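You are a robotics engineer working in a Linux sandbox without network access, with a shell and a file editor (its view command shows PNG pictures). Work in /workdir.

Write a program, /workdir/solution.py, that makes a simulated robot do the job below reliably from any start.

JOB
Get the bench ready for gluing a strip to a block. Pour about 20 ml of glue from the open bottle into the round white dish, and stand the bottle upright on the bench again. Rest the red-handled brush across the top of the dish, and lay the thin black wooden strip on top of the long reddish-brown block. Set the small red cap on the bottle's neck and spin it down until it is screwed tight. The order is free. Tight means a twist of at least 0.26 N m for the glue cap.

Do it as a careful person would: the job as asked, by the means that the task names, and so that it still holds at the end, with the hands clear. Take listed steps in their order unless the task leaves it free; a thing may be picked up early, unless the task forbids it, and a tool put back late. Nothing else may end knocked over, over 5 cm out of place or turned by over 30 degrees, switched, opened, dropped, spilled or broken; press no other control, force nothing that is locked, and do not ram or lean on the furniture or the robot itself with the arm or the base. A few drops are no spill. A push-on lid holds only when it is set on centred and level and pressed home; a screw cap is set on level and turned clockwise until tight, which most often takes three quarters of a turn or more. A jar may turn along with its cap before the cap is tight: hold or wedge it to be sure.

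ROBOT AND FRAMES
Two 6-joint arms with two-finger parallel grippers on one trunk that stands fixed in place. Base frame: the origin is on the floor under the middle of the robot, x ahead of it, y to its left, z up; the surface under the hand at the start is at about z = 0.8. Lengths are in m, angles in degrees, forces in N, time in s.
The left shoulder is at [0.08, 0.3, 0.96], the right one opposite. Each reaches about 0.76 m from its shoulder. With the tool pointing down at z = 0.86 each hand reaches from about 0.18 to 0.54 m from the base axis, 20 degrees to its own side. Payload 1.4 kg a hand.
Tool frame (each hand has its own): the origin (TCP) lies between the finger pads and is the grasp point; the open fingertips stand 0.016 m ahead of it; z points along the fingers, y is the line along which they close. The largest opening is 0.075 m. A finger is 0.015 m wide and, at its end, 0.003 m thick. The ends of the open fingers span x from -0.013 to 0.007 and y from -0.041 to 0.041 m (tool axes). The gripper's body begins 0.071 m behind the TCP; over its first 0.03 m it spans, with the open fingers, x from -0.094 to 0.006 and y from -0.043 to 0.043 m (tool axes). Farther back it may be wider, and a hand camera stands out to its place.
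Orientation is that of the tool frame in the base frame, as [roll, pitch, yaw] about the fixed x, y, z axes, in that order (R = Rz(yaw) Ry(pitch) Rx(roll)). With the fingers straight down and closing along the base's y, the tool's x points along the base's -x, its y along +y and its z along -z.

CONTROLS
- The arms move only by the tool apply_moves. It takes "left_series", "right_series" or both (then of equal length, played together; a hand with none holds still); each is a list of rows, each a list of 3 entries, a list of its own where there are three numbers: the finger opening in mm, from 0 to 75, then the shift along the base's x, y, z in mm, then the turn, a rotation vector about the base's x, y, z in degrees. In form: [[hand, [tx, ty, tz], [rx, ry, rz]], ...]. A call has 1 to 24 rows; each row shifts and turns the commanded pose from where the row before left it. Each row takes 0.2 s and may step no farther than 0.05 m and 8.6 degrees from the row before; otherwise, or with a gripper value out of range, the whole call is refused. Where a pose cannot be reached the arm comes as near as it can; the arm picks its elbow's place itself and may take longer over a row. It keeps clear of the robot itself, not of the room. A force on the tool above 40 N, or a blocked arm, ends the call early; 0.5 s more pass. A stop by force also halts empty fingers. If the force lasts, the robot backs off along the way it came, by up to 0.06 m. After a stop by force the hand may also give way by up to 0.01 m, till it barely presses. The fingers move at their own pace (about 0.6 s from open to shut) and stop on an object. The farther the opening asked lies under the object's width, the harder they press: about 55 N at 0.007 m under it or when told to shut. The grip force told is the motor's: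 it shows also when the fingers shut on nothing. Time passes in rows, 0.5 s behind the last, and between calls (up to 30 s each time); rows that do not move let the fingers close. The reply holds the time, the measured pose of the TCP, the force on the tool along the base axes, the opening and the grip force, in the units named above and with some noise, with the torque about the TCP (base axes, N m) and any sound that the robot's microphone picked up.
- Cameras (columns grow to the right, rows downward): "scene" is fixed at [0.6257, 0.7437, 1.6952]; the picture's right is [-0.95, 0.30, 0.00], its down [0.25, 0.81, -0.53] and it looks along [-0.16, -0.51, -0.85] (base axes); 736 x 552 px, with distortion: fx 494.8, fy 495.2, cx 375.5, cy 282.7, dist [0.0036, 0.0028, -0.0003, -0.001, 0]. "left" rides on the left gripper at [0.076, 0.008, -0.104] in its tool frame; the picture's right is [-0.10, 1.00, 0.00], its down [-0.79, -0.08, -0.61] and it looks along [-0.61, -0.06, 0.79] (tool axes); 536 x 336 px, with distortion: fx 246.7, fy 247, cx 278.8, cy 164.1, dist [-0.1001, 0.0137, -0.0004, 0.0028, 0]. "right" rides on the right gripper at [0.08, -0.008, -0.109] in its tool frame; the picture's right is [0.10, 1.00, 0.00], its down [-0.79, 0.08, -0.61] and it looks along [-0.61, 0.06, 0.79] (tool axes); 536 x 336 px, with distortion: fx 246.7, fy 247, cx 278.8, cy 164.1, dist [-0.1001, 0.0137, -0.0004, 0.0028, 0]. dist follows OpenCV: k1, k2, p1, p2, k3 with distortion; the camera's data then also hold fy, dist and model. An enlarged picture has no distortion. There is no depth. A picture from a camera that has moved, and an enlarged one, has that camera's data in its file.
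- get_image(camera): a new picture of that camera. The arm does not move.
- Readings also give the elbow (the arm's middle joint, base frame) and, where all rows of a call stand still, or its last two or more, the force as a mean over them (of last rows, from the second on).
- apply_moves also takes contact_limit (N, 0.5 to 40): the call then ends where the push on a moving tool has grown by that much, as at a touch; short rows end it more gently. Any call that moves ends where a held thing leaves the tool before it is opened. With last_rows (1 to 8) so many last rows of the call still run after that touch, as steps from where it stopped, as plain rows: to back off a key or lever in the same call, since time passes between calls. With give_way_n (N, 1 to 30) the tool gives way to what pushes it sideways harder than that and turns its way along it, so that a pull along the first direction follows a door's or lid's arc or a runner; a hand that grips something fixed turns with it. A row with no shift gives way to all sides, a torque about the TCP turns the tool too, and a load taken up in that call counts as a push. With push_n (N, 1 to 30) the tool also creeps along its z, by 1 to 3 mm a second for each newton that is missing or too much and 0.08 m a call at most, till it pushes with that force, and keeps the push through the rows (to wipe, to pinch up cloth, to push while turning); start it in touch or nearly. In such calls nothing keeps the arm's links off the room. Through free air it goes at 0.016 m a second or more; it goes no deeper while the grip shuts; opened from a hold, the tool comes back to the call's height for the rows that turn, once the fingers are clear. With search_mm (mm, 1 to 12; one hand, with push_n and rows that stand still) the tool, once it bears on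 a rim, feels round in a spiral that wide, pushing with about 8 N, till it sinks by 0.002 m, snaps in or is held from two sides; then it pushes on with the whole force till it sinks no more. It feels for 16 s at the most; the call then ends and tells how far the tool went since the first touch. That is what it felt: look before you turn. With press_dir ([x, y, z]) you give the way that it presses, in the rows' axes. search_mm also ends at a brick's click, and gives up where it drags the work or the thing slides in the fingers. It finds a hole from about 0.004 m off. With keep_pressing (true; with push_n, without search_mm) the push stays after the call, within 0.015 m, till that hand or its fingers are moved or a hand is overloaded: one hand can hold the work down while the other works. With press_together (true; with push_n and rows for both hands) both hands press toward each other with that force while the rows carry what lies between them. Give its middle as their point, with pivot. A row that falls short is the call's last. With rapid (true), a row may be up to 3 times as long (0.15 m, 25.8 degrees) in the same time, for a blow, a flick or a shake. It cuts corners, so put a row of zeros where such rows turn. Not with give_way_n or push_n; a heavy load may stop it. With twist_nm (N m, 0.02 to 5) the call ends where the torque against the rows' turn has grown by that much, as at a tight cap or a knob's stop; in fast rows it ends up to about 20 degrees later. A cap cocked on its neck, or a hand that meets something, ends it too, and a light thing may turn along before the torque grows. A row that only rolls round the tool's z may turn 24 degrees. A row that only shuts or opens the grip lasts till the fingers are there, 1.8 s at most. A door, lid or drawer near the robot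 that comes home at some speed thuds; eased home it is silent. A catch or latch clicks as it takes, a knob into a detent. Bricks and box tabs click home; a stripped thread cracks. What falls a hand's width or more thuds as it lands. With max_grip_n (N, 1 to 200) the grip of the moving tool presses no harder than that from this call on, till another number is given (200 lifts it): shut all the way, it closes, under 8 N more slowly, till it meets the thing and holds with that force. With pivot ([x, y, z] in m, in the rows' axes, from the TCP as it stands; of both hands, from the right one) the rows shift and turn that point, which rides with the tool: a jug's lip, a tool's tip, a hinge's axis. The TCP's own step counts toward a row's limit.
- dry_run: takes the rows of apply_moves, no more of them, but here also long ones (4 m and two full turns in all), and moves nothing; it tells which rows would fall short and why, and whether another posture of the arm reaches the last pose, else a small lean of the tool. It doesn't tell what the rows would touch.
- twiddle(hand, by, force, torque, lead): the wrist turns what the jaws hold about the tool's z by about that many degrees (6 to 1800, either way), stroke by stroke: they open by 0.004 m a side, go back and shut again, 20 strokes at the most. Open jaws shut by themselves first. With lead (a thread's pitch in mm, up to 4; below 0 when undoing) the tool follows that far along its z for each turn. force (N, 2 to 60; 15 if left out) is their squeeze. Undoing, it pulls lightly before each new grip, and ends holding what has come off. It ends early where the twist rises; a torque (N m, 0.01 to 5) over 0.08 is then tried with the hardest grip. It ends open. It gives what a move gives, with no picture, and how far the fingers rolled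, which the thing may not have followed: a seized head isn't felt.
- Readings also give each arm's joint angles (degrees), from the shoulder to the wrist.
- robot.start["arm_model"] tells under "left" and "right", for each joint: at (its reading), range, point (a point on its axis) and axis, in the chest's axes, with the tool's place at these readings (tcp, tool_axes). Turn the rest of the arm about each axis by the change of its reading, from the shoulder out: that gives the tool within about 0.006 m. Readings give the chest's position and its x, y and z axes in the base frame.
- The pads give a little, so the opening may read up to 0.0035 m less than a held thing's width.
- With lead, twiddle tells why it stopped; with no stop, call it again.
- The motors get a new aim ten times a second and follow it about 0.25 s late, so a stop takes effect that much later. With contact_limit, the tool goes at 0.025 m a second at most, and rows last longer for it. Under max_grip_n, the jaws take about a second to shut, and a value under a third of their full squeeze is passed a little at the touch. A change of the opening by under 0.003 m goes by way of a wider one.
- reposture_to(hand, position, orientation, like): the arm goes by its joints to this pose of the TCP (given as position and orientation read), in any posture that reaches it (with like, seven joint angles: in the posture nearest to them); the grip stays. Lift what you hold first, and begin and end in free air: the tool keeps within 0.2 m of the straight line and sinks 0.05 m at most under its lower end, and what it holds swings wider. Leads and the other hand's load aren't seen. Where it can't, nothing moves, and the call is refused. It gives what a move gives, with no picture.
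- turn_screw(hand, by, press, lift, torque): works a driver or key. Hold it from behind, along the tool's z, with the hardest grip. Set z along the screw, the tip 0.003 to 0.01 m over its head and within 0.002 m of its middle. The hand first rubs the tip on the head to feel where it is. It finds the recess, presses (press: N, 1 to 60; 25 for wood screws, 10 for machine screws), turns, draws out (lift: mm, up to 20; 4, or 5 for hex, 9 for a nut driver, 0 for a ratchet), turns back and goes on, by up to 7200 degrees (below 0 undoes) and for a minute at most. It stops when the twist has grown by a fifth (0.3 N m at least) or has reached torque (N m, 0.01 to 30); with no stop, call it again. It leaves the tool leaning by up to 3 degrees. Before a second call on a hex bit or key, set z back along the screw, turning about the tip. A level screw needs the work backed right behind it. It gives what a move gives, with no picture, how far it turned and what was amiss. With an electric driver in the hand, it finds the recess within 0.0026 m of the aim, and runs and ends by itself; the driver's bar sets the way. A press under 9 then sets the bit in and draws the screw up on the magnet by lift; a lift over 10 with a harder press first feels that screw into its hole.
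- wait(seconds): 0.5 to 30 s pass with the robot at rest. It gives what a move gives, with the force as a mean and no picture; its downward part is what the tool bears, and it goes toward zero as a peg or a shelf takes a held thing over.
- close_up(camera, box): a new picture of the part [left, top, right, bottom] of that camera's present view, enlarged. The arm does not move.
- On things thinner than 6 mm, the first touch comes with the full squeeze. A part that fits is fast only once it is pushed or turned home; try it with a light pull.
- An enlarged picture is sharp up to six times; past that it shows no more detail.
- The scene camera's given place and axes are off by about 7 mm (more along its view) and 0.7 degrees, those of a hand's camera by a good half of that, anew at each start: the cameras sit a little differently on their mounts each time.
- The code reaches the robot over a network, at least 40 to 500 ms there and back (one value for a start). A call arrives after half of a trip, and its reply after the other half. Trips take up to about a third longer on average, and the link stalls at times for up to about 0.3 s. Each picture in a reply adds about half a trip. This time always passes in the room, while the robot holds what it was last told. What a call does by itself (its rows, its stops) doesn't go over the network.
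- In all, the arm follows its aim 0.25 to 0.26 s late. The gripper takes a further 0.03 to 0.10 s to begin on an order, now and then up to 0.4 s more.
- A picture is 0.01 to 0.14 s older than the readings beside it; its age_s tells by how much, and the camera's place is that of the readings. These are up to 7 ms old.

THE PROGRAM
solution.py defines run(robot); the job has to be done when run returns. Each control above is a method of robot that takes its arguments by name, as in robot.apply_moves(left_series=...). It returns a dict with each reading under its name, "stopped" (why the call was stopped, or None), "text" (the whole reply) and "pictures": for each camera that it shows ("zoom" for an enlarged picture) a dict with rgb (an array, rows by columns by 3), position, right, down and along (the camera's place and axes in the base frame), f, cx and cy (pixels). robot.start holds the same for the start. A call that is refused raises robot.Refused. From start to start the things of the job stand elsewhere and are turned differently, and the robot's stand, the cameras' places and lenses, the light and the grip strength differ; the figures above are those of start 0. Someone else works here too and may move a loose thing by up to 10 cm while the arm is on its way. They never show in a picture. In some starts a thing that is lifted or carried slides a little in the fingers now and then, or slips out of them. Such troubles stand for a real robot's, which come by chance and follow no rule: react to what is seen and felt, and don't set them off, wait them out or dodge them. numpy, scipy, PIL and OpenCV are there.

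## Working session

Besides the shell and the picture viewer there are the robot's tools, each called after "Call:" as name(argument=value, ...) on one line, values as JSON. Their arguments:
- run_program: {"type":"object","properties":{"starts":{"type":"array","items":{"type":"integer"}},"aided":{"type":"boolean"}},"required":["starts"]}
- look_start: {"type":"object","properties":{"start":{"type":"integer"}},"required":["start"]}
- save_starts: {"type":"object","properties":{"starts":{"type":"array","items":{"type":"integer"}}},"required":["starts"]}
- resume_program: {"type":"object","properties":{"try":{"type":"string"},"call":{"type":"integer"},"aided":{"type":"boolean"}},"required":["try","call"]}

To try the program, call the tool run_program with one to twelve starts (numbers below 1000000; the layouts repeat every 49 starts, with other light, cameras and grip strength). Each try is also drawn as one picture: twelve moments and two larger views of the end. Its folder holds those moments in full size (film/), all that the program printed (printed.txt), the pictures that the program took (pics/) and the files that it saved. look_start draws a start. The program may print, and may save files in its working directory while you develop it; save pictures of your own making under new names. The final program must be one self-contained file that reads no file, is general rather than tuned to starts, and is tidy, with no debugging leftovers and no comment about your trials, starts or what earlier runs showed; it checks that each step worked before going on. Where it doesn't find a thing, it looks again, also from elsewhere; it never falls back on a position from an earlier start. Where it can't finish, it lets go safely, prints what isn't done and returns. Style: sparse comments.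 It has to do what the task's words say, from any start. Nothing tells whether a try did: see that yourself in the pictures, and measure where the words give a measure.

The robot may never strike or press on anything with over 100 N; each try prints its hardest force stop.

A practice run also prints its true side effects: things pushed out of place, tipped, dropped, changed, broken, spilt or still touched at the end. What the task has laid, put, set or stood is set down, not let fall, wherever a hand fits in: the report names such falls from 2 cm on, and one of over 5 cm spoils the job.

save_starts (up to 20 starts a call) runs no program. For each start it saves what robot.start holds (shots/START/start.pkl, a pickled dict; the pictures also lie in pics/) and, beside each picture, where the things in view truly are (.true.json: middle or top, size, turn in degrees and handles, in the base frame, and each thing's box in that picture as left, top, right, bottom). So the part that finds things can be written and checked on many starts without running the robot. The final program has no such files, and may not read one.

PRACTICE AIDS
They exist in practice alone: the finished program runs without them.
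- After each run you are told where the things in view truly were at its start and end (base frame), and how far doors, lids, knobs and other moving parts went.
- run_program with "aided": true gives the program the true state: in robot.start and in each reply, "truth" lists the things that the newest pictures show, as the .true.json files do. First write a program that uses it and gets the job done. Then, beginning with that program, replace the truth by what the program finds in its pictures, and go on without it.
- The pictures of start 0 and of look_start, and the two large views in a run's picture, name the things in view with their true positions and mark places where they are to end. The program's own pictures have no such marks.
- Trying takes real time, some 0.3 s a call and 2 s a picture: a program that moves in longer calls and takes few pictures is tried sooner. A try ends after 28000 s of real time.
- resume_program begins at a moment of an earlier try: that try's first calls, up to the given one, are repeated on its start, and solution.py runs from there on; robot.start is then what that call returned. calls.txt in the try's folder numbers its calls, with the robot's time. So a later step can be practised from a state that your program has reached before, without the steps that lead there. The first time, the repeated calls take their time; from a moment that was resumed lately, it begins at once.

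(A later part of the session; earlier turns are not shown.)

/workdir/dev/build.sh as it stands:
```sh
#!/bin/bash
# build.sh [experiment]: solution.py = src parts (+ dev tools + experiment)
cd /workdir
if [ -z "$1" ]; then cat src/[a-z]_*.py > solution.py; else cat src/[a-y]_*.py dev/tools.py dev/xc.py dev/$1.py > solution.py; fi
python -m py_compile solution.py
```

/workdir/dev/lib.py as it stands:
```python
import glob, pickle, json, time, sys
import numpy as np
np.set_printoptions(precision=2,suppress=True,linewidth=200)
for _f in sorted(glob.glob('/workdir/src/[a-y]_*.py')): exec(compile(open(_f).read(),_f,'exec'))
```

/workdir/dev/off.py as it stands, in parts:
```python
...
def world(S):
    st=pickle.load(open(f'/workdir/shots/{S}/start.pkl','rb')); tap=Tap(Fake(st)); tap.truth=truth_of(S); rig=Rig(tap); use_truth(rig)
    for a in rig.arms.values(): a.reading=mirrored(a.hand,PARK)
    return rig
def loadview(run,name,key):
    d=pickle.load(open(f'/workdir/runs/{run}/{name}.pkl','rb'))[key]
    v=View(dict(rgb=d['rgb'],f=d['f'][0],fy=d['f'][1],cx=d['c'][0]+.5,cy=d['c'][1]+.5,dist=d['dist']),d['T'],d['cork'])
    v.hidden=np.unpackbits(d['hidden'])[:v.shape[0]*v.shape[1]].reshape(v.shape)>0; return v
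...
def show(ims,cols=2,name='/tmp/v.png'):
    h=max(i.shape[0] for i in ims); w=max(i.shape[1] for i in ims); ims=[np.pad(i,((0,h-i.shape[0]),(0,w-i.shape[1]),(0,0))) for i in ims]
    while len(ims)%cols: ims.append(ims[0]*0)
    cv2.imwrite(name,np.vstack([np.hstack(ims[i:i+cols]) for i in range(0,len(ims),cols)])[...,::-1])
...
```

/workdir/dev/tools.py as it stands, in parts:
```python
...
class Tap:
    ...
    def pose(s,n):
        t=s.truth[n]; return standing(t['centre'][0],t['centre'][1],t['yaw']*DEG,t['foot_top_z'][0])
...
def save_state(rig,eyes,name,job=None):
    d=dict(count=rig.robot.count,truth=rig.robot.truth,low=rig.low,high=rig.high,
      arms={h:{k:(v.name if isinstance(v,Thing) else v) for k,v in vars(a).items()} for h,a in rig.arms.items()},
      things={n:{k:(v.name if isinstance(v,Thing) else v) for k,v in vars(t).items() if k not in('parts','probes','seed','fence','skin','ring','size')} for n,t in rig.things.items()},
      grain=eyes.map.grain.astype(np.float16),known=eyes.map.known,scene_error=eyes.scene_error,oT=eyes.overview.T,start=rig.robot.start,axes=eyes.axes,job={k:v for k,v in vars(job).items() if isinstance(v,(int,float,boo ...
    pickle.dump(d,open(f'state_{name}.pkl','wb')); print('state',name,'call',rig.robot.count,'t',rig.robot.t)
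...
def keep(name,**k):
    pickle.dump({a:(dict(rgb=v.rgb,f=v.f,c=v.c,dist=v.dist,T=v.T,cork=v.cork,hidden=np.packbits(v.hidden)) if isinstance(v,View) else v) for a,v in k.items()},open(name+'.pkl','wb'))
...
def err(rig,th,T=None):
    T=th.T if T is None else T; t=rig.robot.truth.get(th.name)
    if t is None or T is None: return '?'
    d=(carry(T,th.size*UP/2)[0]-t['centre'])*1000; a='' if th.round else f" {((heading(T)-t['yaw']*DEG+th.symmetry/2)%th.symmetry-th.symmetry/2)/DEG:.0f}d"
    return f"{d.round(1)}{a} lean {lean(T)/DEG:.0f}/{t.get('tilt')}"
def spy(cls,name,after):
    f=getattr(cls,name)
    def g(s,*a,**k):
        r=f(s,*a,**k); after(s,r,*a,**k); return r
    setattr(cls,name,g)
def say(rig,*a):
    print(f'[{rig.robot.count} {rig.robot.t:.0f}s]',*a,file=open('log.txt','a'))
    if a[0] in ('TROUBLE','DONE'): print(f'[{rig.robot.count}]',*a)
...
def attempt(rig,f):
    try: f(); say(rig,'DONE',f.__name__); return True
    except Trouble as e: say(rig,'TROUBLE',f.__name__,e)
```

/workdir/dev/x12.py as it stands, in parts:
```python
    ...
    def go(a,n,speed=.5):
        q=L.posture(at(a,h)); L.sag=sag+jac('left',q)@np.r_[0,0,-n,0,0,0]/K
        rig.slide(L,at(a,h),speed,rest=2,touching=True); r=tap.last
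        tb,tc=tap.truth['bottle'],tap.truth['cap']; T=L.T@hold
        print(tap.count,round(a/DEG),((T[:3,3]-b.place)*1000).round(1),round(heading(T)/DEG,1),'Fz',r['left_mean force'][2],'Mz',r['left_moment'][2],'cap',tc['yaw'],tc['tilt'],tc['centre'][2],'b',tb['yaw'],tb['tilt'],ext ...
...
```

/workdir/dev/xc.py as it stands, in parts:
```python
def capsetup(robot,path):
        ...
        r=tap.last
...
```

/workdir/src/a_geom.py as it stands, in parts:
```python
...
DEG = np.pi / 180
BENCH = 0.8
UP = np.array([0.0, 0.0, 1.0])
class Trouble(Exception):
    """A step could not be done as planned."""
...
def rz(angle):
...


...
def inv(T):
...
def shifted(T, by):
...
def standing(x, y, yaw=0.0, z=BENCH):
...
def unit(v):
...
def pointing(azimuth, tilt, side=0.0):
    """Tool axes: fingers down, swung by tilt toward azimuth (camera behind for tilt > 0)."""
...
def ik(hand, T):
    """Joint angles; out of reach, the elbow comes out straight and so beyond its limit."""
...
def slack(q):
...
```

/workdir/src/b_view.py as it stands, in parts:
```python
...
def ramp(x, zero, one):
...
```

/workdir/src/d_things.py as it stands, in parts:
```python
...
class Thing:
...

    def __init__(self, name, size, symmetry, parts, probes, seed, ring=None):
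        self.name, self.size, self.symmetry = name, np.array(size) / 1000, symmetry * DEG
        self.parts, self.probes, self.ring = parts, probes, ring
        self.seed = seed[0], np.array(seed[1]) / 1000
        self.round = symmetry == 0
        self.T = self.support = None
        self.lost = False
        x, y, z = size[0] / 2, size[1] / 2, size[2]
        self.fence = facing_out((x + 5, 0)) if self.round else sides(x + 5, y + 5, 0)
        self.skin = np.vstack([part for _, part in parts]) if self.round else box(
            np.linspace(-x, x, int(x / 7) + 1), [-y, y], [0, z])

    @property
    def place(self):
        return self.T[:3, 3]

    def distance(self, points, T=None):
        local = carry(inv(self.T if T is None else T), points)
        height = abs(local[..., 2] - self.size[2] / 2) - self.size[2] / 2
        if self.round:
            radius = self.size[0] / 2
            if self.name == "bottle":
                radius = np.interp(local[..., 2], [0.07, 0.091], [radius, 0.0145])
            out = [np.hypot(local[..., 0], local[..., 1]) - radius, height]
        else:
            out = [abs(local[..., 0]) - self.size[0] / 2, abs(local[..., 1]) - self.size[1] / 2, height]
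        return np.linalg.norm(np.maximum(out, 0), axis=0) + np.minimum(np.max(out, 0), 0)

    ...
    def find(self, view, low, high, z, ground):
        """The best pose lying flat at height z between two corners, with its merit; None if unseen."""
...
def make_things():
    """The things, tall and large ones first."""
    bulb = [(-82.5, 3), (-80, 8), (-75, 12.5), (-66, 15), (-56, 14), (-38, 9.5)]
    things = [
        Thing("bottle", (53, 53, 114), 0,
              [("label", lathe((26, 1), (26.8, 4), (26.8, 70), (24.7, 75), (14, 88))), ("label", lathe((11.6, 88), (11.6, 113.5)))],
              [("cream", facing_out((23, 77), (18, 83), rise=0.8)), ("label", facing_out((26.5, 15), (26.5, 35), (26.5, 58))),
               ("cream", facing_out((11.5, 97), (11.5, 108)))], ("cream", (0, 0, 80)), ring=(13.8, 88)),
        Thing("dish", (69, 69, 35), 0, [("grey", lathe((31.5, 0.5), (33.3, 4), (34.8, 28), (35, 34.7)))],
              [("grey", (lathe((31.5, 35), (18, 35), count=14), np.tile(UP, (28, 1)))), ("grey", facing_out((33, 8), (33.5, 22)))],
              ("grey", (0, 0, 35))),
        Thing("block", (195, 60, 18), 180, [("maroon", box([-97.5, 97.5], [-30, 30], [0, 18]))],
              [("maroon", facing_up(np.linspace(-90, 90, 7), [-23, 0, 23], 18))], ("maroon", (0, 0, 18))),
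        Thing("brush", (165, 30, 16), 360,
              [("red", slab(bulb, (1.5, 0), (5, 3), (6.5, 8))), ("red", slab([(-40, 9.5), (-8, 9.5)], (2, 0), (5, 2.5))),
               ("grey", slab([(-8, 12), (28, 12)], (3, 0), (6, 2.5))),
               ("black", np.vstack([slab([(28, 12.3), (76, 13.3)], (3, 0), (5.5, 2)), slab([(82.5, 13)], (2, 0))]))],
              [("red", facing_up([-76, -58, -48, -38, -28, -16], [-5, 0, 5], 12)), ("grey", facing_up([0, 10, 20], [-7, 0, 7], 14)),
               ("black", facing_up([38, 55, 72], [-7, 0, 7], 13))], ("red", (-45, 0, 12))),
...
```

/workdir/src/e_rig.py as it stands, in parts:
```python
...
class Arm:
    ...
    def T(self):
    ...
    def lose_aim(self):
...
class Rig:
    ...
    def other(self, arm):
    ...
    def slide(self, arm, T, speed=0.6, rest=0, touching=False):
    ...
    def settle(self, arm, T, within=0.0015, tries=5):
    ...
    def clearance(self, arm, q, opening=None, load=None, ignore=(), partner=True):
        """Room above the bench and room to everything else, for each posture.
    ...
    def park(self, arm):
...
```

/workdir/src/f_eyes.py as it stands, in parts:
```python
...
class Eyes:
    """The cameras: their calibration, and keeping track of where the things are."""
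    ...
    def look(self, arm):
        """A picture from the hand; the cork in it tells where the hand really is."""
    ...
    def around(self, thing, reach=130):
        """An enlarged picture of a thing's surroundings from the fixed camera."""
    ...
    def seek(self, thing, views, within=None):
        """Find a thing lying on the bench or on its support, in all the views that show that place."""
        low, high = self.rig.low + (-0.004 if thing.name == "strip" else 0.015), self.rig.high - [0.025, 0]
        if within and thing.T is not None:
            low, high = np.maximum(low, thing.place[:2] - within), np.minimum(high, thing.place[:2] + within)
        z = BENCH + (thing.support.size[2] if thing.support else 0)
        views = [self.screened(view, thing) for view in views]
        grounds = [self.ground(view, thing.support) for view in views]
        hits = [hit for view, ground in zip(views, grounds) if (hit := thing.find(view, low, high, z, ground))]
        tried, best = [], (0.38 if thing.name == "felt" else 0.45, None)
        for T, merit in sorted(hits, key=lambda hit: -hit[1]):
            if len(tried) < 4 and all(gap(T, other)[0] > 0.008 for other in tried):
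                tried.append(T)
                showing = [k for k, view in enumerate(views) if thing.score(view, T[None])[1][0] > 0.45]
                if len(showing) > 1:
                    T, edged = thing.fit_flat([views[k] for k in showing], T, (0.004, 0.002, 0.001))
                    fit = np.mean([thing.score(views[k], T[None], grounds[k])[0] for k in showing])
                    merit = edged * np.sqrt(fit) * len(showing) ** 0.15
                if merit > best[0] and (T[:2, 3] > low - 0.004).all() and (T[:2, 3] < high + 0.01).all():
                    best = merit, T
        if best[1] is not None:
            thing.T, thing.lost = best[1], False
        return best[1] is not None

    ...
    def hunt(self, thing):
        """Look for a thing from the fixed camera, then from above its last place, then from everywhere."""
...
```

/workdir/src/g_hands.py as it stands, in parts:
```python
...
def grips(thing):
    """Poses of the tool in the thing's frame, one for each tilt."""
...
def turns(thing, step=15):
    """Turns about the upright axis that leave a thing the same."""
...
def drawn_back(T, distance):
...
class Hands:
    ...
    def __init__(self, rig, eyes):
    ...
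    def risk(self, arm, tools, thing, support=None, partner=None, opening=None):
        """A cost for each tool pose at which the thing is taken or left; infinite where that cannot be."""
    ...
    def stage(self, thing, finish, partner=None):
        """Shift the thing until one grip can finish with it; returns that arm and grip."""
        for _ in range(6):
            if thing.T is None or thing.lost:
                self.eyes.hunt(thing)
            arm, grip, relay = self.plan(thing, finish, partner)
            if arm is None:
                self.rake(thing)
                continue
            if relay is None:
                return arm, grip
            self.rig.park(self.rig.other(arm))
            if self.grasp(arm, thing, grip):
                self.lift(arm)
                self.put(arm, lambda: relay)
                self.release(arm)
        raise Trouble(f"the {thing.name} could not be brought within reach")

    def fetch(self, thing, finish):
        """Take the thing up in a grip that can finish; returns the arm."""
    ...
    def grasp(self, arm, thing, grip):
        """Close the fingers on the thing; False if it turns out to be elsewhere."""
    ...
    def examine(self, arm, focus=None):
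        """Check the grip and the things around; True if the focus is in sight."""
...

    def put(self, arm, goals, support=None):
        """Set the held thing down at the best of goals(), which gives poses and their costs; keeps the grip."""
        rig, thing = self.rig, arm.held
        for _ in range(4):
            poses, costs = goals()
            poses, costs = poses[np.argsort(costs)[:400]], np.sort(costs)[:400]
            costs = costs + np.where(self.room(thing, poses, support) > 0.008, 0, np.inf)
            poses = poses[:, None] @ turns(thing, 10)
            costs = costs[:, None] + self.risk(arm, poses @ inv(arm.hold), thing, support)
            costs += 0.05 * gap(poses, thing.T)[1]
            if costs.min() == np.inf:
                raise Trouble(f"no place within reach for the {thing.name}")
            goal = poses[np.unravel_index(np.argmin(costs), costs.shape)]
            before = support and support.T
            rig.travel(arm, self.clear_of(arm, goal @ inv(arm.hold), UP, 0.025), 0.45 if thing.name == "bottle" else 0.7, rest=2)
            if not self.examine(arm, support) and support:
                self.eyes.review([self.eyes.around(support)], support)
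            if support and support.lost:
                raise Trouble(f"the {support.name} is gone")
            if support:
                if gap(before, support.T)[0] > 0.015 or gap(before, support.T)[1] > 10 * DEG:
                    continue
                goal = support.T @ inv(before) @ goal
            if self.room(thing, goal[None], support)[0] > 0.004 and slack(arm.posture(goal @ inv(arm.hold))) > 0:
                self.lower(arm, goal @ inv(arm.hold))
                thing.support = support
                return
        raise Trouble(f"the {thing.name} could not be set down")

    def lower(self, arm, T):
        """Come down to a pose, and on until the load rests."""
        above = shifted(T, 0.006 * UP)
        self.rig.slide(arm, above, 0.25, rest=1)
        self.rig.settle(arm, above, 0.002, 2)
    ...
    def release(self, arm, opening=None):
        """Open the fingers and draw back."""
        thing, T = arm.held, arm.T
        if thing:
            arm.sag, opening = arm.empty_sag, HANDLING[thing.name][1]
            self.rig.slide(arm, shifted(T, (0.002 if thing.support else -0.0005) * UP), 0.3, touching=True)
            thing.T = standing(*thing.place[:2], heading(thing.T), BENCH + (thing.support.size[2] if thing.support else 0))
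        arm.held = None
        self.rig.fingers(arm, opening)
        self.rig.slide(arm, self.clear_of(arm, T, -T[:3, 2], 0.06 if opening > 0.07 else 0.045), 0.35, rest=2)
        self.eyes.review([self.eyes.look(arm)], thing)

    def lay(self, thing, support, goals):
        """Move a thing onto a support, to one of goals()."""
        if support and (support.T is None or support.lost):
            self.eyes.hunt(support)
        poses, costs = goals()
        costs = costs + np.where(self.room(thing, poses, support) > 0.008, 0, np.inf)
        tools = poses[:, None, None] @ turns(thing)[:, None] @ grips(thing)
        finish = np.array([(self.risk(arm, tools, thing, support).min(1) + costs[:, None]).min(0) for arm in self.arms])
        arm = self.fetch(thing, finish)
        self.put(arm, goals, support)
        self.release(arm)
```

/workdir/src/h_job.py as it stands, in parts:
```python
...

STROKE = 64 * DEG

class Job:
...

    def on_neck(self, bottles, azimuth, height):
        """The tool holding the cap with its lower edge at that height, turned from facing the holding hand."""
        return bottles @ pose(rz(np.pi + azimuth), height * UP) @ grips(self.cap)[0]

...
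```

Call:
resume_program(try="026_start1", call=68, aided=true)

```text
start 1: the program ran to its end; ended at 171 s after 29 calls; force stops 0; side effects: glue/cap is still touched; picture: runs/030_start1/film.png
truly, at the start (base frame, m): glue bottle middle [0.423, 0.109, 0.857], turned 100.0 degrees; glue dish middle [0.639, -0.141, 0.817], turned -142.0 degrees; cork-faced assembly bench top [0.54, 0.07, 0.8], turned -180.0 degrees; glue brush middle [0.545, 0.365, 0.808], turned 62.0 degrees; ebony strip middle [0.388, -0.087, 0.803], turned 82.0 degrees; mahogany block middle [0.379, -0.267, 0.809], turned -96.0 degrees; glue cap middle [0.469, 0.17, 0.812], turned -180.0 degrees; felt buffing block middle [0.639, 0.19, 0.815], turned -180.0 degrees
truly, at the end (base frame, m): glue bottle middle [0.43, 0.109, 0.857], turned -16.0 degrees; glue dish middle [0.639, -0.141, 0.817], turned -142.0 degrees; cork-faced assembly bench top [0.54, 0.07, 0.8], turned -180.0 degrees; glue brush middle [0.545, 0.365, 0.808], turned 62.0 degrees; ebony strip middle [0.388, -0.087, 0.803], turned 82.0 degrees; mahogany block middle [0.379, -0.267, 0.809], turned -96.0 degrees; glue cap middle [0.43, 0.11, 0.906], turned -119.0 degrees; felt buffing block middle [0.639, 0.19, 0.815], turned -180.0 degrees
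70 60 [-1.2  2.1 93.7] 60.0 Fz 21.38 Mz 0.07 cap -120.0 0 0.908 b 99.0 0 
71 30 [-1.4  0.3 93.7] 30.5 Fz 20.89 Mz 0.1 cap -149.0 1 0.908 b 99.0 1 
72 0 [-1.7 -0.2 93.5] 0.6 Fz 19.57 Mz 0.08 cap -179.0 1 0.908 b 99.0 1 
73 -30 [-2.9 -0.1 92.8] -29.4 Fz 18.97 Mz 0.01 cap 151.0 0 0.907 b 98.0 0 
74 -60 [-3.8 -0.2 92.8] -59.7 Fz 19.16 Mz 0.06 cap 120.0 0 0.907 b 98.0 0 
75 -60 [-3.9  0.8 95.8] -59.7 Fz -2.34 Mz 0.01 cap 120.0 0 0.907 b 98.0 0 
77 60 [-0.9  1.2 95.5] 59.9 Fz 0.9 Mz -0.06 cap 120.0 0 0.907 b 98.0 0 
state s0 call 77 t 121.2
79 60 [-0.8  2.8 93. ] 59.9 Fz 13.79 Mz 0.0 cap 120.0 0 0.907 b 98.0 0 
80 30 [-0.6  1.1 91.9] 30.4 Fz 19.44 Mz 0.08 cap 91.0 1 0.907 b 98.0 1 
81 0 [-0.6  0.5 91.5] 0.9 Fz 19.28 Mz 0.07 cap 62.0 1 0.907 b 97.0 1 
82 -30 [-1.  -0.2 91.1] -29.5 Fz 18.92 Mz 0.03 cap 31.0 1 0.906 b 97.0 1 
83 -60 [-2.6 -1.  91. ] -59.7 Fz 18.54 Mz 0.02 cap 1.0 0 0.906 b 97.0 0 
84 -60 [-1.6  0.8 94.2] -59.7 Fz 0.33 Mz 0.05 cap 1.0 1 0.906 b 97.0 0 
86 60 [-1.2  0.4 95.4] 59.9 Fz 0.57 Mz -0.01 cap 1.0 0 0.906 b 96.0 0 
state s1 call 86 t 145.2
88 60 [-0.9  1.8 92.9] 60.0 Fz 13.38 Mz 0.04 cap 1.0 0 0.906 b 96.0 0 
89 30 [-0.6  5.5 92.1] 31.1 Fz 21.05 Mz 0.15 cap -28.0 1 0.906 b 74.0 1 
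90 0 [ 3.   8.7 92.5] 1.2 Fz 20.39 Mz 0.12 cap -58.0 1 0.906 b 45.0 1 
91 -30 [ 5.9  5.9 92.4] -29.2 Fz 19.03 Mz 0.09 cap -88.0 1 0.906 b 14.0 1 
92 -60 [ 2.9 -0.6 92.4] -59.6 Fz 19.35 Mz 0.04 cap -118.0 1 0.906 b -16.0 1 
93 -60 [ 1.8 -0.7 94.9] -59.8 Fz 1.96 Mz 0.04 cap -119.0 1 0.906 b -17.0 1 
95 60 [ 0.2  0.4 96.4] 59.5 Fz 0.9 Mz -0.01 cap -119.0 1 0.906 b -16.0 1 
state s2 call 95 t 169.6
```

```bash
cd /workdir/dev; cat > t17.py <<'EOF'
from off import *
rig=world(3); L,R=rig.arms['left'],rig.arms['right']
for t in rig.things.values(): t.T=None
rig.low=np.array([.2,-.9]); rig.high=np.array([1,.9])
az=np.arange(0,360,5)*DEG; ys=np.arange(-.2,.5,.05)
print('y    ',''.join(f'{y:10.2f}' for y in ys))
G=pose(pointing(0,-55*DEG),[-.002,0,.057])
print('holder alone: azimuth count')
for x in np.arange(.28,.64,.04):
    line=f'{x:.2f} '
    for y in ys:
        B=standing(x,y,az); qh=ik('right',B@G); sh=np.minimum(slack(qh),slack(ik('right',drawn_back(B@G,.035)))+2*DEG); ok=sh>4*DEG
        if ok.any(): fl,room=rig.clearance(R,qh[ok],.075,(None,None),(),False); ok[ok]=(fl>.003)&(room>.008)
        k=np.nonzero(ok&~np.roll(ok,1))[0]; e=np.nonzero(ok&~np.roll(ok,-1))[0]
        line+=' '+(','.join(f'{a*5}-{b*5}' for a,b in zip(k,e)) or '.').rjust(16)
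    print(line)
for tc,mid,half in ((0,0,45),(-15,0,60),(-30,0,80),(-45,0,75),(60,180,40),(75,180,65)):
  print('capper tilt',tc)
  C=pose(pointing(np.pi,tc*DEG),[0,0,.113])
  for x in np.arange(.28,.64,.04):
    line=f'{x:.2f} '
    for y in ys:
        B=standing(x,y,az); qh=ik('right',B@G); sh=np.minimum(slack(qh),slack(ik('right',drawn_back(B@G,.035)))+2*DEG); qc=ik('left',B@C); sc=np.minimum(slack(qc),slack(ik('left',drawn_back(B@C,.03)))+2*DEG)
        best=(-9,0)
        for k in np.nonzero(sh>3*DEG)[0]:
            ks=(k+(mid+np.arange(-half,half+1,5))//5)%72; ok=sc[ks]>3*DEG
            if ok.sum()<9: continue
            fl,room=rig.clearance(L,qc[ks],.04,(None,None),(),qh[k]); m=np.where(ok&(fl>.005)&(room>.004),np.minimum(sc[ks],sh[k])/DEG,-9)
            w=np.lib.stride_tricks.sliding_window_view(m,9).min(1)
            if w.max()>best[0]: best=(w.max(),az[k]/DEG)
        line+='       .  ' if best[0]<-8 else f'{best[0]:6.0f}@{best[1]:3.0f}'
    print(line)
EOF
python t17.py
```

```text
y          -0.20     -0.15     -0.10     -0.05     -0.00      0.05      0.10      0.15      0.20      0.25      0.30      0.35      0.40      0.45
holder alone: azimuth count
0.28    95-115,245-315  110-115,255-320          270-320          280-325          285-325          295-325          300-325          305-320          310-315          310-310                .                .                .                .
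0.32   100-135,245-305  110-135,255-310  120-135,270-315  130-135,275-315          285-315          290-320          295-315          300-315          305-310                .                .                .                .                .
0.36   100-150,245-295  110-155,255-300  120-160,265-305  130-160,275-310  140-160,280-310  150-160,290-310  155-160,295-310          300-310          300-305                .                .                .                .                .
0.40   105-145,250-290  115-150,255-295  120-155,265-300  130-160,275-300  140-165,280-305  145-165,285-305  155-170,290-305  165-170,295-300                .                .                .                .                .                .
0.44   105-140,250-285  115-145,255-290  125-150,265-295  130-155,270-295  140-160,280-300  145-160,285-300  155-165,290-295  165-165,295-295                .                .                .                .                .                .
0.48   110-135,250-280  115-140,260-285  125-145,265-285  130-150,270-290  140-155,275-290  150-160,280-290  160-160,285-290                .                .                .                .                .                .                .
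0.52   110-135,250-275  120-140,260-275  125-145,265-280  135-150,270-285  145-150,275-285  150-155,280-285          160-160                .                .                .                .                .                .                .
0.56   115-130,250-270  120-135,260-270  130-140,265-275  140-145,270-275  145-150,275-275                .                .                .                .                .                .                .                .                .
0.60   120-130,250-260  125-135,260-265  135-140,265-265          140-140                .                .                .                .                .                .                .                .                .                .
capper tilt 0
0.28        .         .         .       8@175    15@175    19@175    21@175    22@175    18@175     8@185       .         .         .         .  
0.32        .         .         .         .      10@170    15@170    19@170    21@170    17@175       .         .         .         .         .  
0.36        .         .         .         .       3@170    11@165    15@165    18@165    10@175       .         .         .         .         .  
0.40        .         .         .         .         .         .      10@165    13@165     4@175       .         .         .         .         .  
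0.44        .         .         .         .         .         .         .       6@165       .         .         .         .         .         .  
0.48        .         .         .         .         .         .         .         .         .         .         .         .         .         .  
0.52        .         .         .         .         .         .         .         .         .         .         .         .         .         .  
0.56        .         .         .         .         .         .         .         .         .         .         .         .         .         .  
0.60        .         .         .         .         .         .         .         .         .         .         .         .         .         .  
capper tilt -15
0.28        .         .         .       5@180     9@180    11@180    13@180    13@180    13@180     8@185       .         .         .         .  
0.32        .         .         .         .         .       5@175     8@175     9@175     9@175       .         .         .         .         .  
0.36        .         .         .         .         .       3@285       .       4@300     9@305       .         .         .         .         .  
0.40        .         .         .         .         .       5@285     7@290     8@295       .         .         .         .         .         .  
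0.44        .         .         .         .         .         .       5@290     7@295       .         .         .         .         .         .  
0.48        .         .         .         .         .         .         .         .         .         .         .         .         .         .  
0.52        .         .         .         .         .         .         .         .         .         .         .         .         .         .  
0.56        .         .         .         .         .         .         .         .         .         .         .         .         .         .  
0.60        .         .         .         .         .         .         .         .         .         .         .         .         .         .  
capper tilt -30
0.28        .         .         .       4@315     8@170    12@175    13@180    16@310    17@315     7@185       .         .         .         .  
0.32        .         .         .         .       5@175    10@295    12@300    15@305    16@310       .         .         .         .         .  
0.36        .         .         .         .         .       7@290    10@295    11@300    13@305       .         .         .         .         .  
0.40        .         .         .         .         .       3@285     7@290     9@300       .         .         .         .         .         .  
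0.44        .         .         .         .         .         .         .       5@295       .         .         .         .         .         .  
0.48        .         .         .         .         .         .         .         .         .         .         .         .         .         .  
0.52        .         .         .         .         .         .         .         .         .         .         .         .         .         .  
0.56        .         .         .         .         .         .         .         .         .         .         .         .         .         .  
0.60        .         .         .         .         .         .         .         .         .         .         .         .         .         .  
capper tilt -45
0.28        .         .         .         .       6@180     9@295    10@305    13@310    16@315     6@310       .         .         .         .  
0.32        .         .         .         .         .       7@290     8@300    12@305    13@310       .         .         .         .         .  
0.36        .         .         .         .         .         .       7@295     7@300    10@305       .         .         .         .         .  
0.40        .         .         .         .         .         .         .       6@295       .         .         .         .         .         .  
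0.44        .         .         .         .         .         .         .         .         .         .         .         .         .         .  
0.48        .         .         .         .         .         .         .         .         .         .         .         .         .         .  
0.52        .         .         .         .         .         .         .         .         .         .         .         .         .         .  
0.56        .         .         .         .         .         .         .         .         .         .         .         .         .         .  
0.60        .         .         .         .         .         .         .         .         .         .         .         .         .         .  
capper tilt 60
0.28     34@275    36@285    34@295    31@295    23@300    17@300    12@305    10@305     6@310       .         .         .         .         .  
0.32     35@270    35@280    34@290    34@295    29@300    24@300    18@305    16@305    13@310       .         .         .         .         .  
0.36     35@270    34@280    34@285    33@290    32@295    29@300    25@305    21@305    13@305       .         .         .         .         .  
0.40     34@270    34@275    33@280    32@290    29@295    25@295    25@300    17@300       .         .         .         .         .         .  
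0.44     30@270    33@275    33@280    32@285    30@290    24@295    20@295    11@295       .         .         .         .         .         .  
0.48     15@275    30@270    27@275    25@280    24@285    23@290    13@290       .         .         .         .         .         .         .  
0.52        .      18@275    28@275    25@280    17@280     8@280       .         .         .         .         .         .         .         .  
0.56        .         .      11@275    19@275    10@275       .         .         .         .         .         .         .         .         .  
0.60        .         .         .         .         .         .         .         .         .         .         .         .         .         .  
capper tilt 75
0.28     34@275    36@285    25@280    17@285    13@290     6@295       .         .         .         .         .         .         .         .  
0.32     35@270    35@280    30@280    21@290    15@290    10@295     6@295       .         .         .         .         .         .         .  
0.36     35@270    34@280    34@285    27@285    19@290    15@295    10@295     7@300     3@300       .         .         .         .         .  
0.40     34@270    34@275    33@280    32@290    25@290    19@295    15@295    12@300       .         .         .         .         .         .  
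0.44     33@265    33@275    33@280    32@285    30@290    24@295    20@295    11@295       .         .         .         .         .         .  
0.48     33@265    30@270    27@275    25@280    24@285    23@290    13@290       .         .         .         .         .         .         .  
0.52     30@265    30@270    28@275    25@280    17@280     8@280       .         .         .         .         .         .         .         .  
0.56     22@260    21@265    20@270    19@275    10@275       .         .         .         .         .         .         .         .         .  
0.60        .      15@265    12@265     3@265       .         .         .         .         .         .         .         .         .         .  
```

```bash
cd /workdir; python - <<'EOF'
import re
p='src/d_things.py'; s=open(p).read()
s=s.replace('''def __init__(self, name, size, symmetry, parts, probes, seed, ring=None):
        self.name, self.size, self.symmetry = name, np.array(size) / 1000, symmetry * DEG
''','''def __init__(self, name, size, symmetry, parts, probes, seed, ring=None, seat=None):
        self.name, self.size, self.symmetry = name, np.array(size) / 1000, symmetry * DEG
        self.seat = (seat or size[2]) / 1000
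''')
s=s.replace('''    def distance(self, points, T=None):''','''    @property
    def level(self):
        """The height of what it lies on."""
        return BENCH + (self.support.seat if self.support else 0)

    def distance(self, points, T=None):''')
s=s.replace("ring=(13.8, 88))","ring=(13.8, 88), seat=96)").replace('''("grey", (0, 0, 35))),''','''("grey", (0, 0, 35)), seat=33),''')
open(p,'w').write(s)
p='src/f_eyes.py'; s=open(p).read()
s=s.replace("        z = BENCH + (thing.support.size[2] if thing.support else 0)\n","").replace("thing.find(view, low, high, z, ground)","thing.find(view, low, high, thing.level, ground)")
open(p,'w').write(s)
p='src/g_hands.py'; s=open(p).read()
s=s.replace("BENCH + (thing.support.size[2] if thing.support else 0))","thing.level)")
open(p,'w').write(s)
p='src/h_job.py'; s=open(p).read()
s=s[:s.index("    def on_neck")]
s=s.replace("STROKE = 64 * DEG","STROKE = 60 * DEG\nWRENCH = pose(pointing(0, 65 * DEG), [0, 0, 0.014])")
s+='''    def setting_costs(self, bottles):
        """For each bottle, arm and grip, what it costs to set the cap on its neck."""
        tools = bottles[:, None, None] @ turns(self.bottle)[:, None] @ shifted(grips(self.cap), 0.11 * UP)
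        costs = np.stack([self.hands.risk(arm, tools, self.cap, self.bottle).min(1) for arm in self.hands.arms], 1)
        return costs + 1.5 * (1 + grips(self.cap)[:, 2, 2])

    def tightening_costs(self, bottles):
        """For each bottle, holding arm and side to hold it from, what it costs to screw the cap down."""
        bottles, costs = bottles[:, None] @ turns(self.bottle, 10), []
        for holder in self.hands.arms:
            holding = self.hands.risk(holder, bottles @ grips(self.bottle)[0], self.bottle, self.cap, partner=False)
            turning = self.hands.risk(self.rig.other(holder), bottles @ shifted(WRENCH, self.bottle.seat * UP),
                                      self.cap, self.bottle, partner=False)
            costs.append(holding + np.max([np.roll(turning, k, 1) for k in range(-3, 4)], 0))
        return np.stack(costs, 1)

    def stations(self):
        """Places to stand the bottle for capping, with their costs."""
        spots = self.hands.spots(self.bottle)
        costs = self.tightening_costs(spots).min((1, 2))
        spots, costs = spots[costs < np.inf], costs[costs < np.inf]
        if not len(spots):
            raise Trouble("no place where both hands reach the bottle")
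        costs += 0.5 * ramp(self.hands.room(self.bottle, spots), 0.06, 0.02) + 0.5 * ramp(self.dish.distance(spots[:, :3, 3]), 0.11, 0.05)
        return spots, costs + self.setting_costs(spots).min((1, 2)) + np.linalg.norm(spots[:, :3, 3] - self.bottle.place, axis=1)
'''
open(p,'w').write(s)
EOF
grep -n "support.size" src/*; cd dev; cat > t12.py <<'EOF'
from off import *
for S in range(0,40):
    rig=world(S); eyes=Eyes(rig); job=Job(rig,eyes); H=job.hands; t0=time.process_time()
    try: spots,c=job.stations()
    except Trouble: print(S,'none'); continue
    k=np.argsort(c)[:3]; t=job.tightening_costs(spots[k[:1]])[0]; s=job.setting_costs(spots[k[:1]])[0]
    print(S,len(spots),(c<1).sum(),(c<1.5).sum(),spots[k[0],:2,3],c[k],'tight',round(t.min(),2),np.argwhere(t==t.min())[0],'set',round(s.min(),2),np.argwhere(s==s.min())[0],'here',round(job.tightening_costs(job.bottle.T[None]).min(),2),f'{time.process_time()-t0:.1f}s')
EOF
python t12.py; cat t10.py
```

```text
0 16 12 14 [0.4 0.2] [0.31 0.32 0.32] tight 0.1 [0 8] set 0.0 [0 0] here inf 0.3s
1 48 41 45 [0.37 0.13] [0.17 0.17 0.18] tight 0.1 [0 7] set 0.0 [0 0] here 0.1 0.6s
2 13 7 8 [0.4  0.13] [0.45 0.5  0.5 ] tight 0.1 [0 7] set 0.03 [0 0] here inf 0.2s
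3 62 51 57 [0.45 0.1 ] [0.34 0.36 0.36] tight 0.1 [0 8] set 0.05 [0 3] here inf 0.7s
4 40 37 38 [ 0.42 -0.11] [0.38 0.42 0.43] tight 0.1 [0 6] set 0.05 [1 2] here inf 0.4s
5 31 21 28 [0.47 0.1 ] [0.45 0.55 0.55] tight 0.2 [ 1 29] set 0.05 [0 3] here inf 0.4s
6 36 31 35 [0.3  0.24] [0.44 0.48 0.48] tight 0.1 [0 9] set 0.0 [0 0] here inf 0.5s
7 52 41 45 [0.47 0.06] [0.35 0.35 0.36] tight 0.11 [0 8] set 0.05 [0 3] here inf 0.6s
8 39 37 37 [0.38 0.2 ] [0.29 0.32 0.32] tight 0.1 [0 8] set 0.0 [0 0] here inf 0.5s
9 51 41 46 [0.44 0.13] [0.21 0.21 0.21] tight 0.1 [0 8] set 0.05 [0 2] here inf 0.6s
10 26 22 24 [0.38 0.24] [0.23 0.24 0.25] tight 0.13 [0 8] set 0.0 [0 0] here inf 0.3s
11 35 33 34 [0.47 0.1 ] [0.34 0.35 0.38] tight 0.1 [0 8] set 0.05 [0 3] here inf 0.4s
12 43 32 38 [ 0.33 -0.08] [0.36 0.38 0.39] tight 0.1 [ 1 28] set 0.01 [1 0] here inf 0.5s
13 66 59 64 [ 0.45 -0.04] [0.32 0.33 0.34] tight 0.1 [0 7] set 0.05 [1 3] here inf 0.7s
14 33 32 33 [0.45 0.1 ] [0.33 0.33 0.35] tight 0.1 [0 8] set 0.05 [0 3] here inf 0.4s
15 23 10 18 [0.44 0.17] [0.28 0.59 0.59] tight 0.1 [0 8] set 0.05 [0 2] here inf 0.4s
16 20 11 17 [0.34 0.1 ] [0.31 0.34 0.41] tight 0.1 [0 8] set 0.0 [0 0] here inf 0.3s
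17 27 20 25 [0.38 0.13] [0.34 0.34 0.37] tight 0.1 [0 7] set 0.01 [0 0] here inf 0.4s
18 42 40 41 [ 0.42 -0.11] [0.17 0.17 0.18] tight 0.1 [0 6] set 0.05 [1 2] here 0.1 0.5s
19 29 27 29 [0.34 0.1 ] [0.28 0.28 0.29] tight 0.1 [0 7] set 0.0 [0 0] here inf 0.4s
20 32 23 27 [ 0.47 -0.08] [0.2  0.22 0.23] tight 0.1 [ 1 28] set 0.05 [1 3] here 0.1 0.4s
21 30 28 30 [ 0.42 -0.08] [0.18 0.2  0.21] tight 0.1 [0 6] set 0.05 [1 3] here 0.1 0.3s
22 42 41 42 [ 0.38 -0.15] [0.14 0.16 0.17] tight 0.1 [ 1 27] set 0.0 [1 0] here 0.1 0.5s
23 20 10 10 [0.34 0.06] [0.37 0.44 0.46] tight 0.1 [0 7] set 0.02 [0 0] here inf 0.3s
24 17 14 16 [0.43 0.13] [0.33 0.34 0.34] tight 0.1 [0 8] set 0.05 [0 2] here inf 0.2s
25 22 17 19 [ 0.38 -0.01] [0.23 0.24 0.25] tight 0.1 [0 6] set 0.05 [0 3] here 0.66 0.3s
26 33 31 33 [ 0.42 -0.18] [0.32 0.33 0.33] tight 0.1 [ 1 28] set 0.03 [1 0] here inf 0.4s
27 22 19 22 [0.49 0.06] [0.28 0.35 0.37] tight 0.1 [ 1 29] set 0.09 [0 3] here 0.1 0.3s
28 28 27 27 [0.47 0.06] [0.34 0.35 0.37] tight 0.1 [0 8] set 0.05 [0 3] here inf 0.3s
29 30 28 30 [ 0.34 -0.22] [0.38 0.39 0.39] tight 0.1 [ 1 27] set 0.0 [1 0] here inf 0.4s
30 6 4 5 [ 0.4  -0.22] [0.72 0.86 0.9 ] tight 0.1 [ 1 28] set 0.0 [1 0] here inf 0.2s
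31 23 23 23 [0.45 0.03] [0.2  0.25 0.27] tight 0.1 [0 7] set 0.05 [0 3] here 0.53 0.3s
32 34 27 30 [ 0.49 -0.08] [0.3  0.35 0.38] tight 0.13 [0 7] set 0.06 [1 3] here inf 0.4s
33 28 25 27 [0.47 0.06] [0.38 0.39 0.42] tight 0.1 [0 8] set 0.05 [0 3] here inf 0.3s
34 19 19 19 [ 0.47 -0.08] [0.33 0.4  0.45] tight 0.1 [0 7] set 0.05 [1 3] here inf 0.3s
35 29 24 27 [0.45 0.13] [0.45 0.45 0.45] tight 0.1 [0 8] set 0.05 [0 2] here inf 0.4s
36 52 45 49 [0.44 0.1 ] [0.28 0.31 0.33] tight 0.1 [0 8] set 0.05 [0 3] here inf 0.6s
37 31 27 28 [ 0.38 -0.11] [0.14 0.18 0.19] tight 0.1 [0 6] set 0.03 [1 0] here 0.1 0.4s
38 24 12 17 [ 0.38 -0.01] [0.41 0.42 0.44] tight 0.1 [ 1 29] set 0.05 [0 3] here inf 0.3s
39 25 20 23 [ 0.34 -0.11] [0.21 0.21 0.23] tight 0.1 [ 1 27] set 0.0 [1 0] here 1.39 0.3s
from off import *
for S in range(40):
    rig=world(S); eyes=Eyes(rig); job=Job(rig,eyes); H=job.hands; line=f'{S:2d}'
    for th,sup,goals in ((job.strip,job.block,job.strip_goals),(job.brush,job.dish,job.brush_goals),(job.cap,None,None),(job.bottle,None,None)):
        t0=time.process_time()
        if sup:
            poses,costs=goals(); costs=costs+np.where(H.room(th,poses,sup)>0.008,0,np.inf)
            tools=poses[:,None,None]@turns(th)[:,None]@grips(th)
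            finish=np.array([(H.risk(a,tools,th,sup).min(1)+costs[:,None]).min(0) for a in H.arms])
        else:
            finish=np.full((2,7),np.inf); finish[:,0]=0
        here=np.array([H.risk(a,th.T@turns(th,5)[:,None]@grips(th),th) for a in H.arms])
        try:
            arm,grip,relay=H.plan(th,finish); r=f"{arm.hand[0]} {np.arccos(-grip[2,2])/DEG*-np.sign(grip[2,0]):3.0f} {'relay' if relay else '     '}"
        except Trouble as e: r='NONE       '
        line+=f' | {th.name} {here.min():.1f} {finish.min():.1f} {(here+finish[:,None]).min():.1f} {r} {time.process_time()-t0:.0f}s'
    print(line)
```

```bash
cd /workdir; python - <<'EOF'
p='src/g_hands.py'; s=open(p).read()
s=s.replace('''    def put(self, arm, goals, support=None):
        """Set the held thing down at the best of goals(), which gives poses and their costs; keeps the grip."""
''','''    def bring(self, arm, goals, support=None):
        """Carry the held thing to just above the best of goals(), which gives poses and their costs; returns that."""
''')
s=s.replace('''                self.lower(arm, goal @ inv(arm.hold))
                thing.support = support
                return
        raise Trouble(f"the {thing.name} could not be set down")

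    def lower(self, arm, T):
        """Come down to a pose, and on until the load rests."""
        above = shifted(T, 0.006 * UP)
''','''                return goal
        raise Trouble(f"the {thing.name} could not be set down")

    def put(self, arm, goals, support=None):
        """Set the held thing down and let go."""
        self.lower(arm, self.bring(arm, goals, support) @ inv(arm.hold))
        arm.held.support = support
        self.release(arm)

    def lower(self, arm, T):
        """Come down to a pose, and on until the load rests."""
        above = shifted(T, 0.006 * UP)
''')
s=s.replace('''                self.put(arm, lambda: relay)
                self.release(arm)
''','''                self.put(arm, lambda: relay)
''').replace('''        arm = self.fetch(thing, finish)
        self.put(arm, goals, support)
        self.release(arm)
''','''        self.put(self.fetch(thing, finish), goals, support)
''')
open(p,'w').write(s)
p='src/h_job.py'; s=open(p).read()
s+='''
    def station_bottle(self):
        """See that the bottle stands where it can be capped."""
        for _ in range(3):
            if self.bottle.T is None or self.bottle.lost:
                self.eyes.hunt(self.bottle)
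            here = self.tightening_costs(self.bottle.T[None]).min()
            if self.cap.support is None:
                here += self.setting_costs(self.bottle.T[None]).min()
            if here < 1.2:
                return
            stations = self.stations()
            if here < stations[1].min() + 0.3:
                return
            self.hands.lay(self.bottle, None, lambda: stations)
        raise Trouble("the bottle does not stay where both hands reach it")

    def set_cap(self):
        rig, hands, bottle, cap = self.rig, self.hands, self.bottle, self.cap
        self.station_bottle()
        arm = hands.fetch(cap, self.setting_costs(bottle.T[None])[0])
        R = hands.bring(arm, lambda: (shifted(bottle.T, bottle.size * UP)[None], np.zeros(1)), bottle)[:3, :3]

        def at(height):
            return pose(R, bottle.place + bottle.size * UP + aside + height * UP) @ inv(arm.hold)

        for tries in range(12):
            ahead = unit(arm.T[:3, 0] * [1, 1, 0])
            aside = (ahead * [0, 0, 1, -1][tries % 4] + rig.random.normal(0, 0.3, 3) * [1, 1, 0] * (tries > 3)) * (0.0007 + 0.0001 * tries)
            rig.slide(arm, at(0.01), 0.2, rest=2)
            before = bottle.place
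            if not hands.examine(arm, bottle) or np.linalg.norm(bottle.place - before) > 0.01:
                raise Trouble("the bottle is not under the cap")
            rig.slide(arm, at(0.005), 0.12, rest=1)
            rig.settle(arm, at(0.0015), 0.0006, 6)
            for height in (-0.002, -0.005, -0.008):
                rig.slide(arm, at(height), 0.12, rest=1, touching=True)
            if arm.T[2, 3] < at(-0.003)[2, 3]:
                hands.lower(arm, at(bottle.seat - bottle.size[2]))
                cap.support = bottle
                return hands.release(arm)
        raise Trouble("the cap does not go onto the neck")

    def hold_and_grip(self):
        rig, hands, bottle, cap = self.rig, self.hands, self.bottle, self.cap
        costs = self.tightening_costs(bottle.T[None])[0]
        k, turned = np.unravel_index(np.argmin(costs), costs.shape)
        holder, side = hands.arms[k], turns(bottle, 10)[turned]
        turner = rig.other(holder)
        rig.park(turner)
        if not hands.grasp(holder, bottle, side @ grips(bottle)[0]):
            raise Trouble("the bottle has moved")
        cap.T = shifted(bottle.T, bottle.seat * UP) @ side
        if not hands.grasp(turner, cap, pose(rz(STROKE / 2)) @ WRENCH):
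            raise Trouble("the cap is not on the bottle")
        return holder, turner
'''
open(p,'w').write(s)
EOF
cat > dev/x13.py <<'EOF'
def run(robot):
    capsetup(robot,'/workdir/runs/016_start1/state_survey.pkl')
    for a in rig.arms.values(): a.lose_aim()
    def sl(s,r,arm,T,*a,**k):
        if arm.held is c and abs(c.place-b.place)[:2].max()<.01: say(rig,'   at',((c.place-b.place)*1000).round(1),'want',(((T@arm.hold)[:3,3]-b.place)*1000).round(1))
    spy(Rig,'slide',sl)
    if not attempt(rig,job.set_cap): return
    save_state(rig,eyes,'capon'); print(tap.truth['cap'],tap.truth['bottle'])
    holder,turner=job.hold_and_grip(); save_state(rig,eyes,'gripped'); print(holder.hand,tap.truth['cap'],tap.truth['bottle'],err(rig,b),err(rig,c))
    keep('g',v=eyes.look(holder),z=eyes.look(turner),s=eyes.around(b,160))
EOF
dev/build.sh x13
```

```text
(no output)
```

Call:
resume_program(try="016_start1", call=21, aided=true)

```text
start 1: the program crashed; ended at 112 s after 57 calls; force stops 0; side effects: glue is still touched; picture: runs/031_start1/film.png
truly, at the start (base frame, m): glue bottle middle [0.423, 0.109, 0.857], turned 100.0 degrees; glue dish middle [0.639, -0.141, 0.817], turned -142.0 degrees; cork-faced assembly bench top [0.54, 0.07, 0.8], turned -180.0 degrees; glue brush middle [0.545, 0.365, 0.808], turned 62.0 degrees; ebony strip middle [0.388, -0.087, 0.803], turned 82.0 degrees; mahogany block middle [0.379, -0.267, 0.809], turned -96.0 degrees; glue cap middle [0.469, 0.17, 0.812], turned -180.0 degrees; felt buffing block middle [0.639, 0.19, 0.815], turned -180.0 degrees
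truly, at the end (base frame, m): glue bottle middle [0.422, 0.11, 0.857], turned 100.0 degrees; glue dish middle [0.639, -0.141, 0.817], turned -142.0 degrees; cork-faced assembly bench top [0.54, 0.07, 0.8], turned -180.0 degrees; glue brush middle [0.545, 0.365, 0.808], turned 62.0 degrees; ebony strip middle [0.388, -0.087, 0.803], turned 82.0 degrees; mahogany block middle [0.379, -0.267, 0.809], turned -96.0 degrees; glue cap middle [0.422, 0.11, 0.909], turned -170.0 degrees; felt buffing block middle [0.639, 0.19, 0.815], turned -180.0 degrees
[60] DONE set_cap
state capon call 60 t 83.1
{'name': 'glue cap', 'centre': [0.423, 0.11, 0.908], 'size': [0.029, 0.029, 0.024], 'yaw': -170.0, 'tilt': 0, 'foot_top_z': [0.896, 0.92]} {'name': 'glue bottle', 'centre': [0.423, 0.11, 0.857], 'size': [0.053, 0.053, 0.114], 'yaw': 100.0, 'tilt': 0, 'foot_top_z': [0.8, 0.914]}
Traceback (most recent call last):
  File "solution.py", line 1792, in run
    holder,turner=job.hold_and_grip(); save_state(rig,eyes,'gripped'); print(holder.hand,tap.truth['cap'],tap.truth['bottle'],err(rig,b),err(rig,c))
                  ~~~~~~~~~~~~~~~~~^^
  File "solution.py", line 1690, in hold_and_grip
    raise Trouble("the cap is not on the bottle")
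<run_path>.Trouble: the cap is not on the bottle
```

```bash
cd /workdir; cat runs/031_start1/log.txt; cd dev; cat > sv.py <<'EOF'
from off import *
# sv.py cols run:file:key ...
show([loadview(*a.split(':')).rgb for a in sys.argv[2:]],int(sys.argv[1]))
EOF
python sv.py 2 031_start1:g:v 031_start1:g:z 031_start1:g:s
```

```text
[26 42s]   confirm bottle 1.00 0.71 bare 0.32 [ 0.5 -0.2  0. ] lean 0/0 was [ 0.7 -0.7  0. ] lean 0/0
[27 42s]   seek bottle True [0.6 0.1 0. ] lean 0/0
[31 48s]   confirm cap 0.87 0.25 bare 0.00 [ 0.5 -0.1  0. ] lean 0/0 was [ 0.5 -0.1  0. ] lean 0/0
[34 52s]   hold cap 0.83 change [-0.   0.4 -0.2] [ 1. -0.  0.] belief [ 0.3 -0.2  0. ] lean 0/0 w 0.0273
[34 52s] grasp left cap tilt -15 x 0 True [ 0.3 -0.2  0. ] lean 0/0 w 0.0273 drift [-1.1 -1.  -0.3]
[36 54s]   hold cap 0.62 change [ 0.1  0.3 -0.3] [ 1. -0. -0.] belief [ 0.3 -0.3 -0.3] lean 0/0 w 0.0273
[36 54s]   confirm bottle 1.00 0.60 bare 0.31 [ 0.2 -0.2  0. ] lean 0/0 was [0.6 0.1 0. ] lean 0/0
[37 54s]   seek bottle True [ 0.6 -0.   0. ] lean 0/0
[39 59s]   hold cap 0.79 change [-0.1 -0.2  0.2] [-0.  0.  0.] belief [ 0.8  0.7 -0.1] lean 1/1 w 0.0273
[39 59s]   confirm bottle 0.75 0.86 bare 0.31 [0.6 0.2 0. ] lean 0/0 was [ 0.6 -0.   0. ] lean 0/0
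[40 59s]   seek bottle True [0.7 0.9 0. ] lean 0/0
[41 62s]    at [ -0.9  -1.1 125.7] want [  0.   0. 124.]
[42 62s]   hold cap 0.72 change [ 0.1  0.2 -0.1] [ 1. -0. -0.] belief [ 0.9  0.3 -0. ] lean 0/1 w 0.0273
[42 62s]   confirm bottle 0.86 0.80 bare 0.31 [0.7 0.2 0. ] lean 0/0 was [0.7 0.9 0. ] lean 0/0
[43 62s]   seek bottle True [0.7 1.5 0. ] lean 0/0
[44 65s]    at [ -0.4  -0.5 119. ] want [  0.   0. 119.]
[45 66s]    at [ -0.7   0.2 115.4] want [  0.    0.  115.5]
[46 67s]    at [  0.5  -0.3 114.8] want [  0.    0.  115.5]
[47 68s]    at [  0.1   0.1 116.2] want [  0.    0.  115.5]
[48 69s]    at [ -0.1  -0.3 114.4] want [  0.    0.  115.5]
[49 70s]    at [ -0.    0.3 115.8] want [  0.    0.  115.5]
[50 72s]    at [  1.5  -0.8 113.6] want [  0.   0. 112.]
[51 73s]    at [  1.8  -0.4 113.5] want [  0.   0. 109.]
[52 75s]    at [  0.2  -0.7 106.8] want [  0.   0. 106.]
[53 76s]    at [  1.4  -0.7 104.6] want [  0.   0. 102.]
[54 77s]    at [ -0.1  -0.4 102.4] want [  0.   0. 102.]
[55 79s]    at [ 1.1  0.2 96. ] want [ 0.  0. 93.]
[55 79s] lowered [1.  0.3 0. ] [ 1.7  0.8 -1. ] lean 0/1
[56 80s]    at [ 0.9  0.9 98.4] want [ 1.1  0.2 98. ]
[59 83s]   confirm bottle 0.80 0.78 bare 0.26 [ 0.4 -0.1  0. ] lean 0/0 was [0.7 0.5 0. ] lean 0/0
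[60 83s]   seek bottle True [0.4 1.4 0. ] lean 0/0
[60 83s] released left
[60 83s] DONE set_cap
[63 88s]   confirm bottle 0.90 0.89 bare 0.15 [ 0.2 -1.2  0. ] lean 0/0 was [0.4 1.4 0. ] lean 0/0
[65 91s]   confirm bottle 0.93 0.88 bare 0.16 [ 0.2 -1.2  0. ] lean 0/0 was [ 0.2 -1.2  0. ] lean 0/0
[65 91s]   confirm felt 0.38 1.02 bare 0.03 [-0.9  2.5  0. ] 4d lean 0/0 was [1.4 1.9 0. ] 2d lean 0/0
[67 94s]   confirm bottle 0.94 0.90 bare 0.13 [ 0.3 -0.9  0. ] lean 0/0 was [ 0.2 -1.2  0. ] lean 0/0
[73 101s]   hold bottle 0.38 change [-0.9  0.4 -3.9] [3. 0. 0.] belief [ 0.8 -0.8  0. ] lean 0/0 w 0.0513
[73 101s] grasp left bottle tilt -55 x -0 True [ 0.8 -0.8  0. ] lean 0/0 w 0.0513 drift [-0.9 -1.   0.9]
[77 110s]   not located
[78 112s] grasp right cap tilt 65 x 0 False [ 0.8 -0.8 -1. ] lean 0/0 w 0.0551 drift [0. 0. 0.]Traceback (most recent call last):
  File "/workdir/dev/sv.py", line 3, in <module>
    show([loadview(*a.split(':')).rgb for a in sys.argv[2:]],int(sys.argv[1]))
          ~~~~~~~~^^^^^^^^^^^^^^^
  File "/workdir/dev/off.py", line 16, in loadview
    d=pickle.load(open(f'/workdir/runs/{run}/{name}.pkl','rb'))[key]
                  ~~~~^^^^^^^^^^^^^^^^^^^^^^^^^^^^^^^^^^^^^^^^
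FileNotFoundError: [Errno 2] No such file or directory: '/workdir/runs/031_start1/g.pkl'
```

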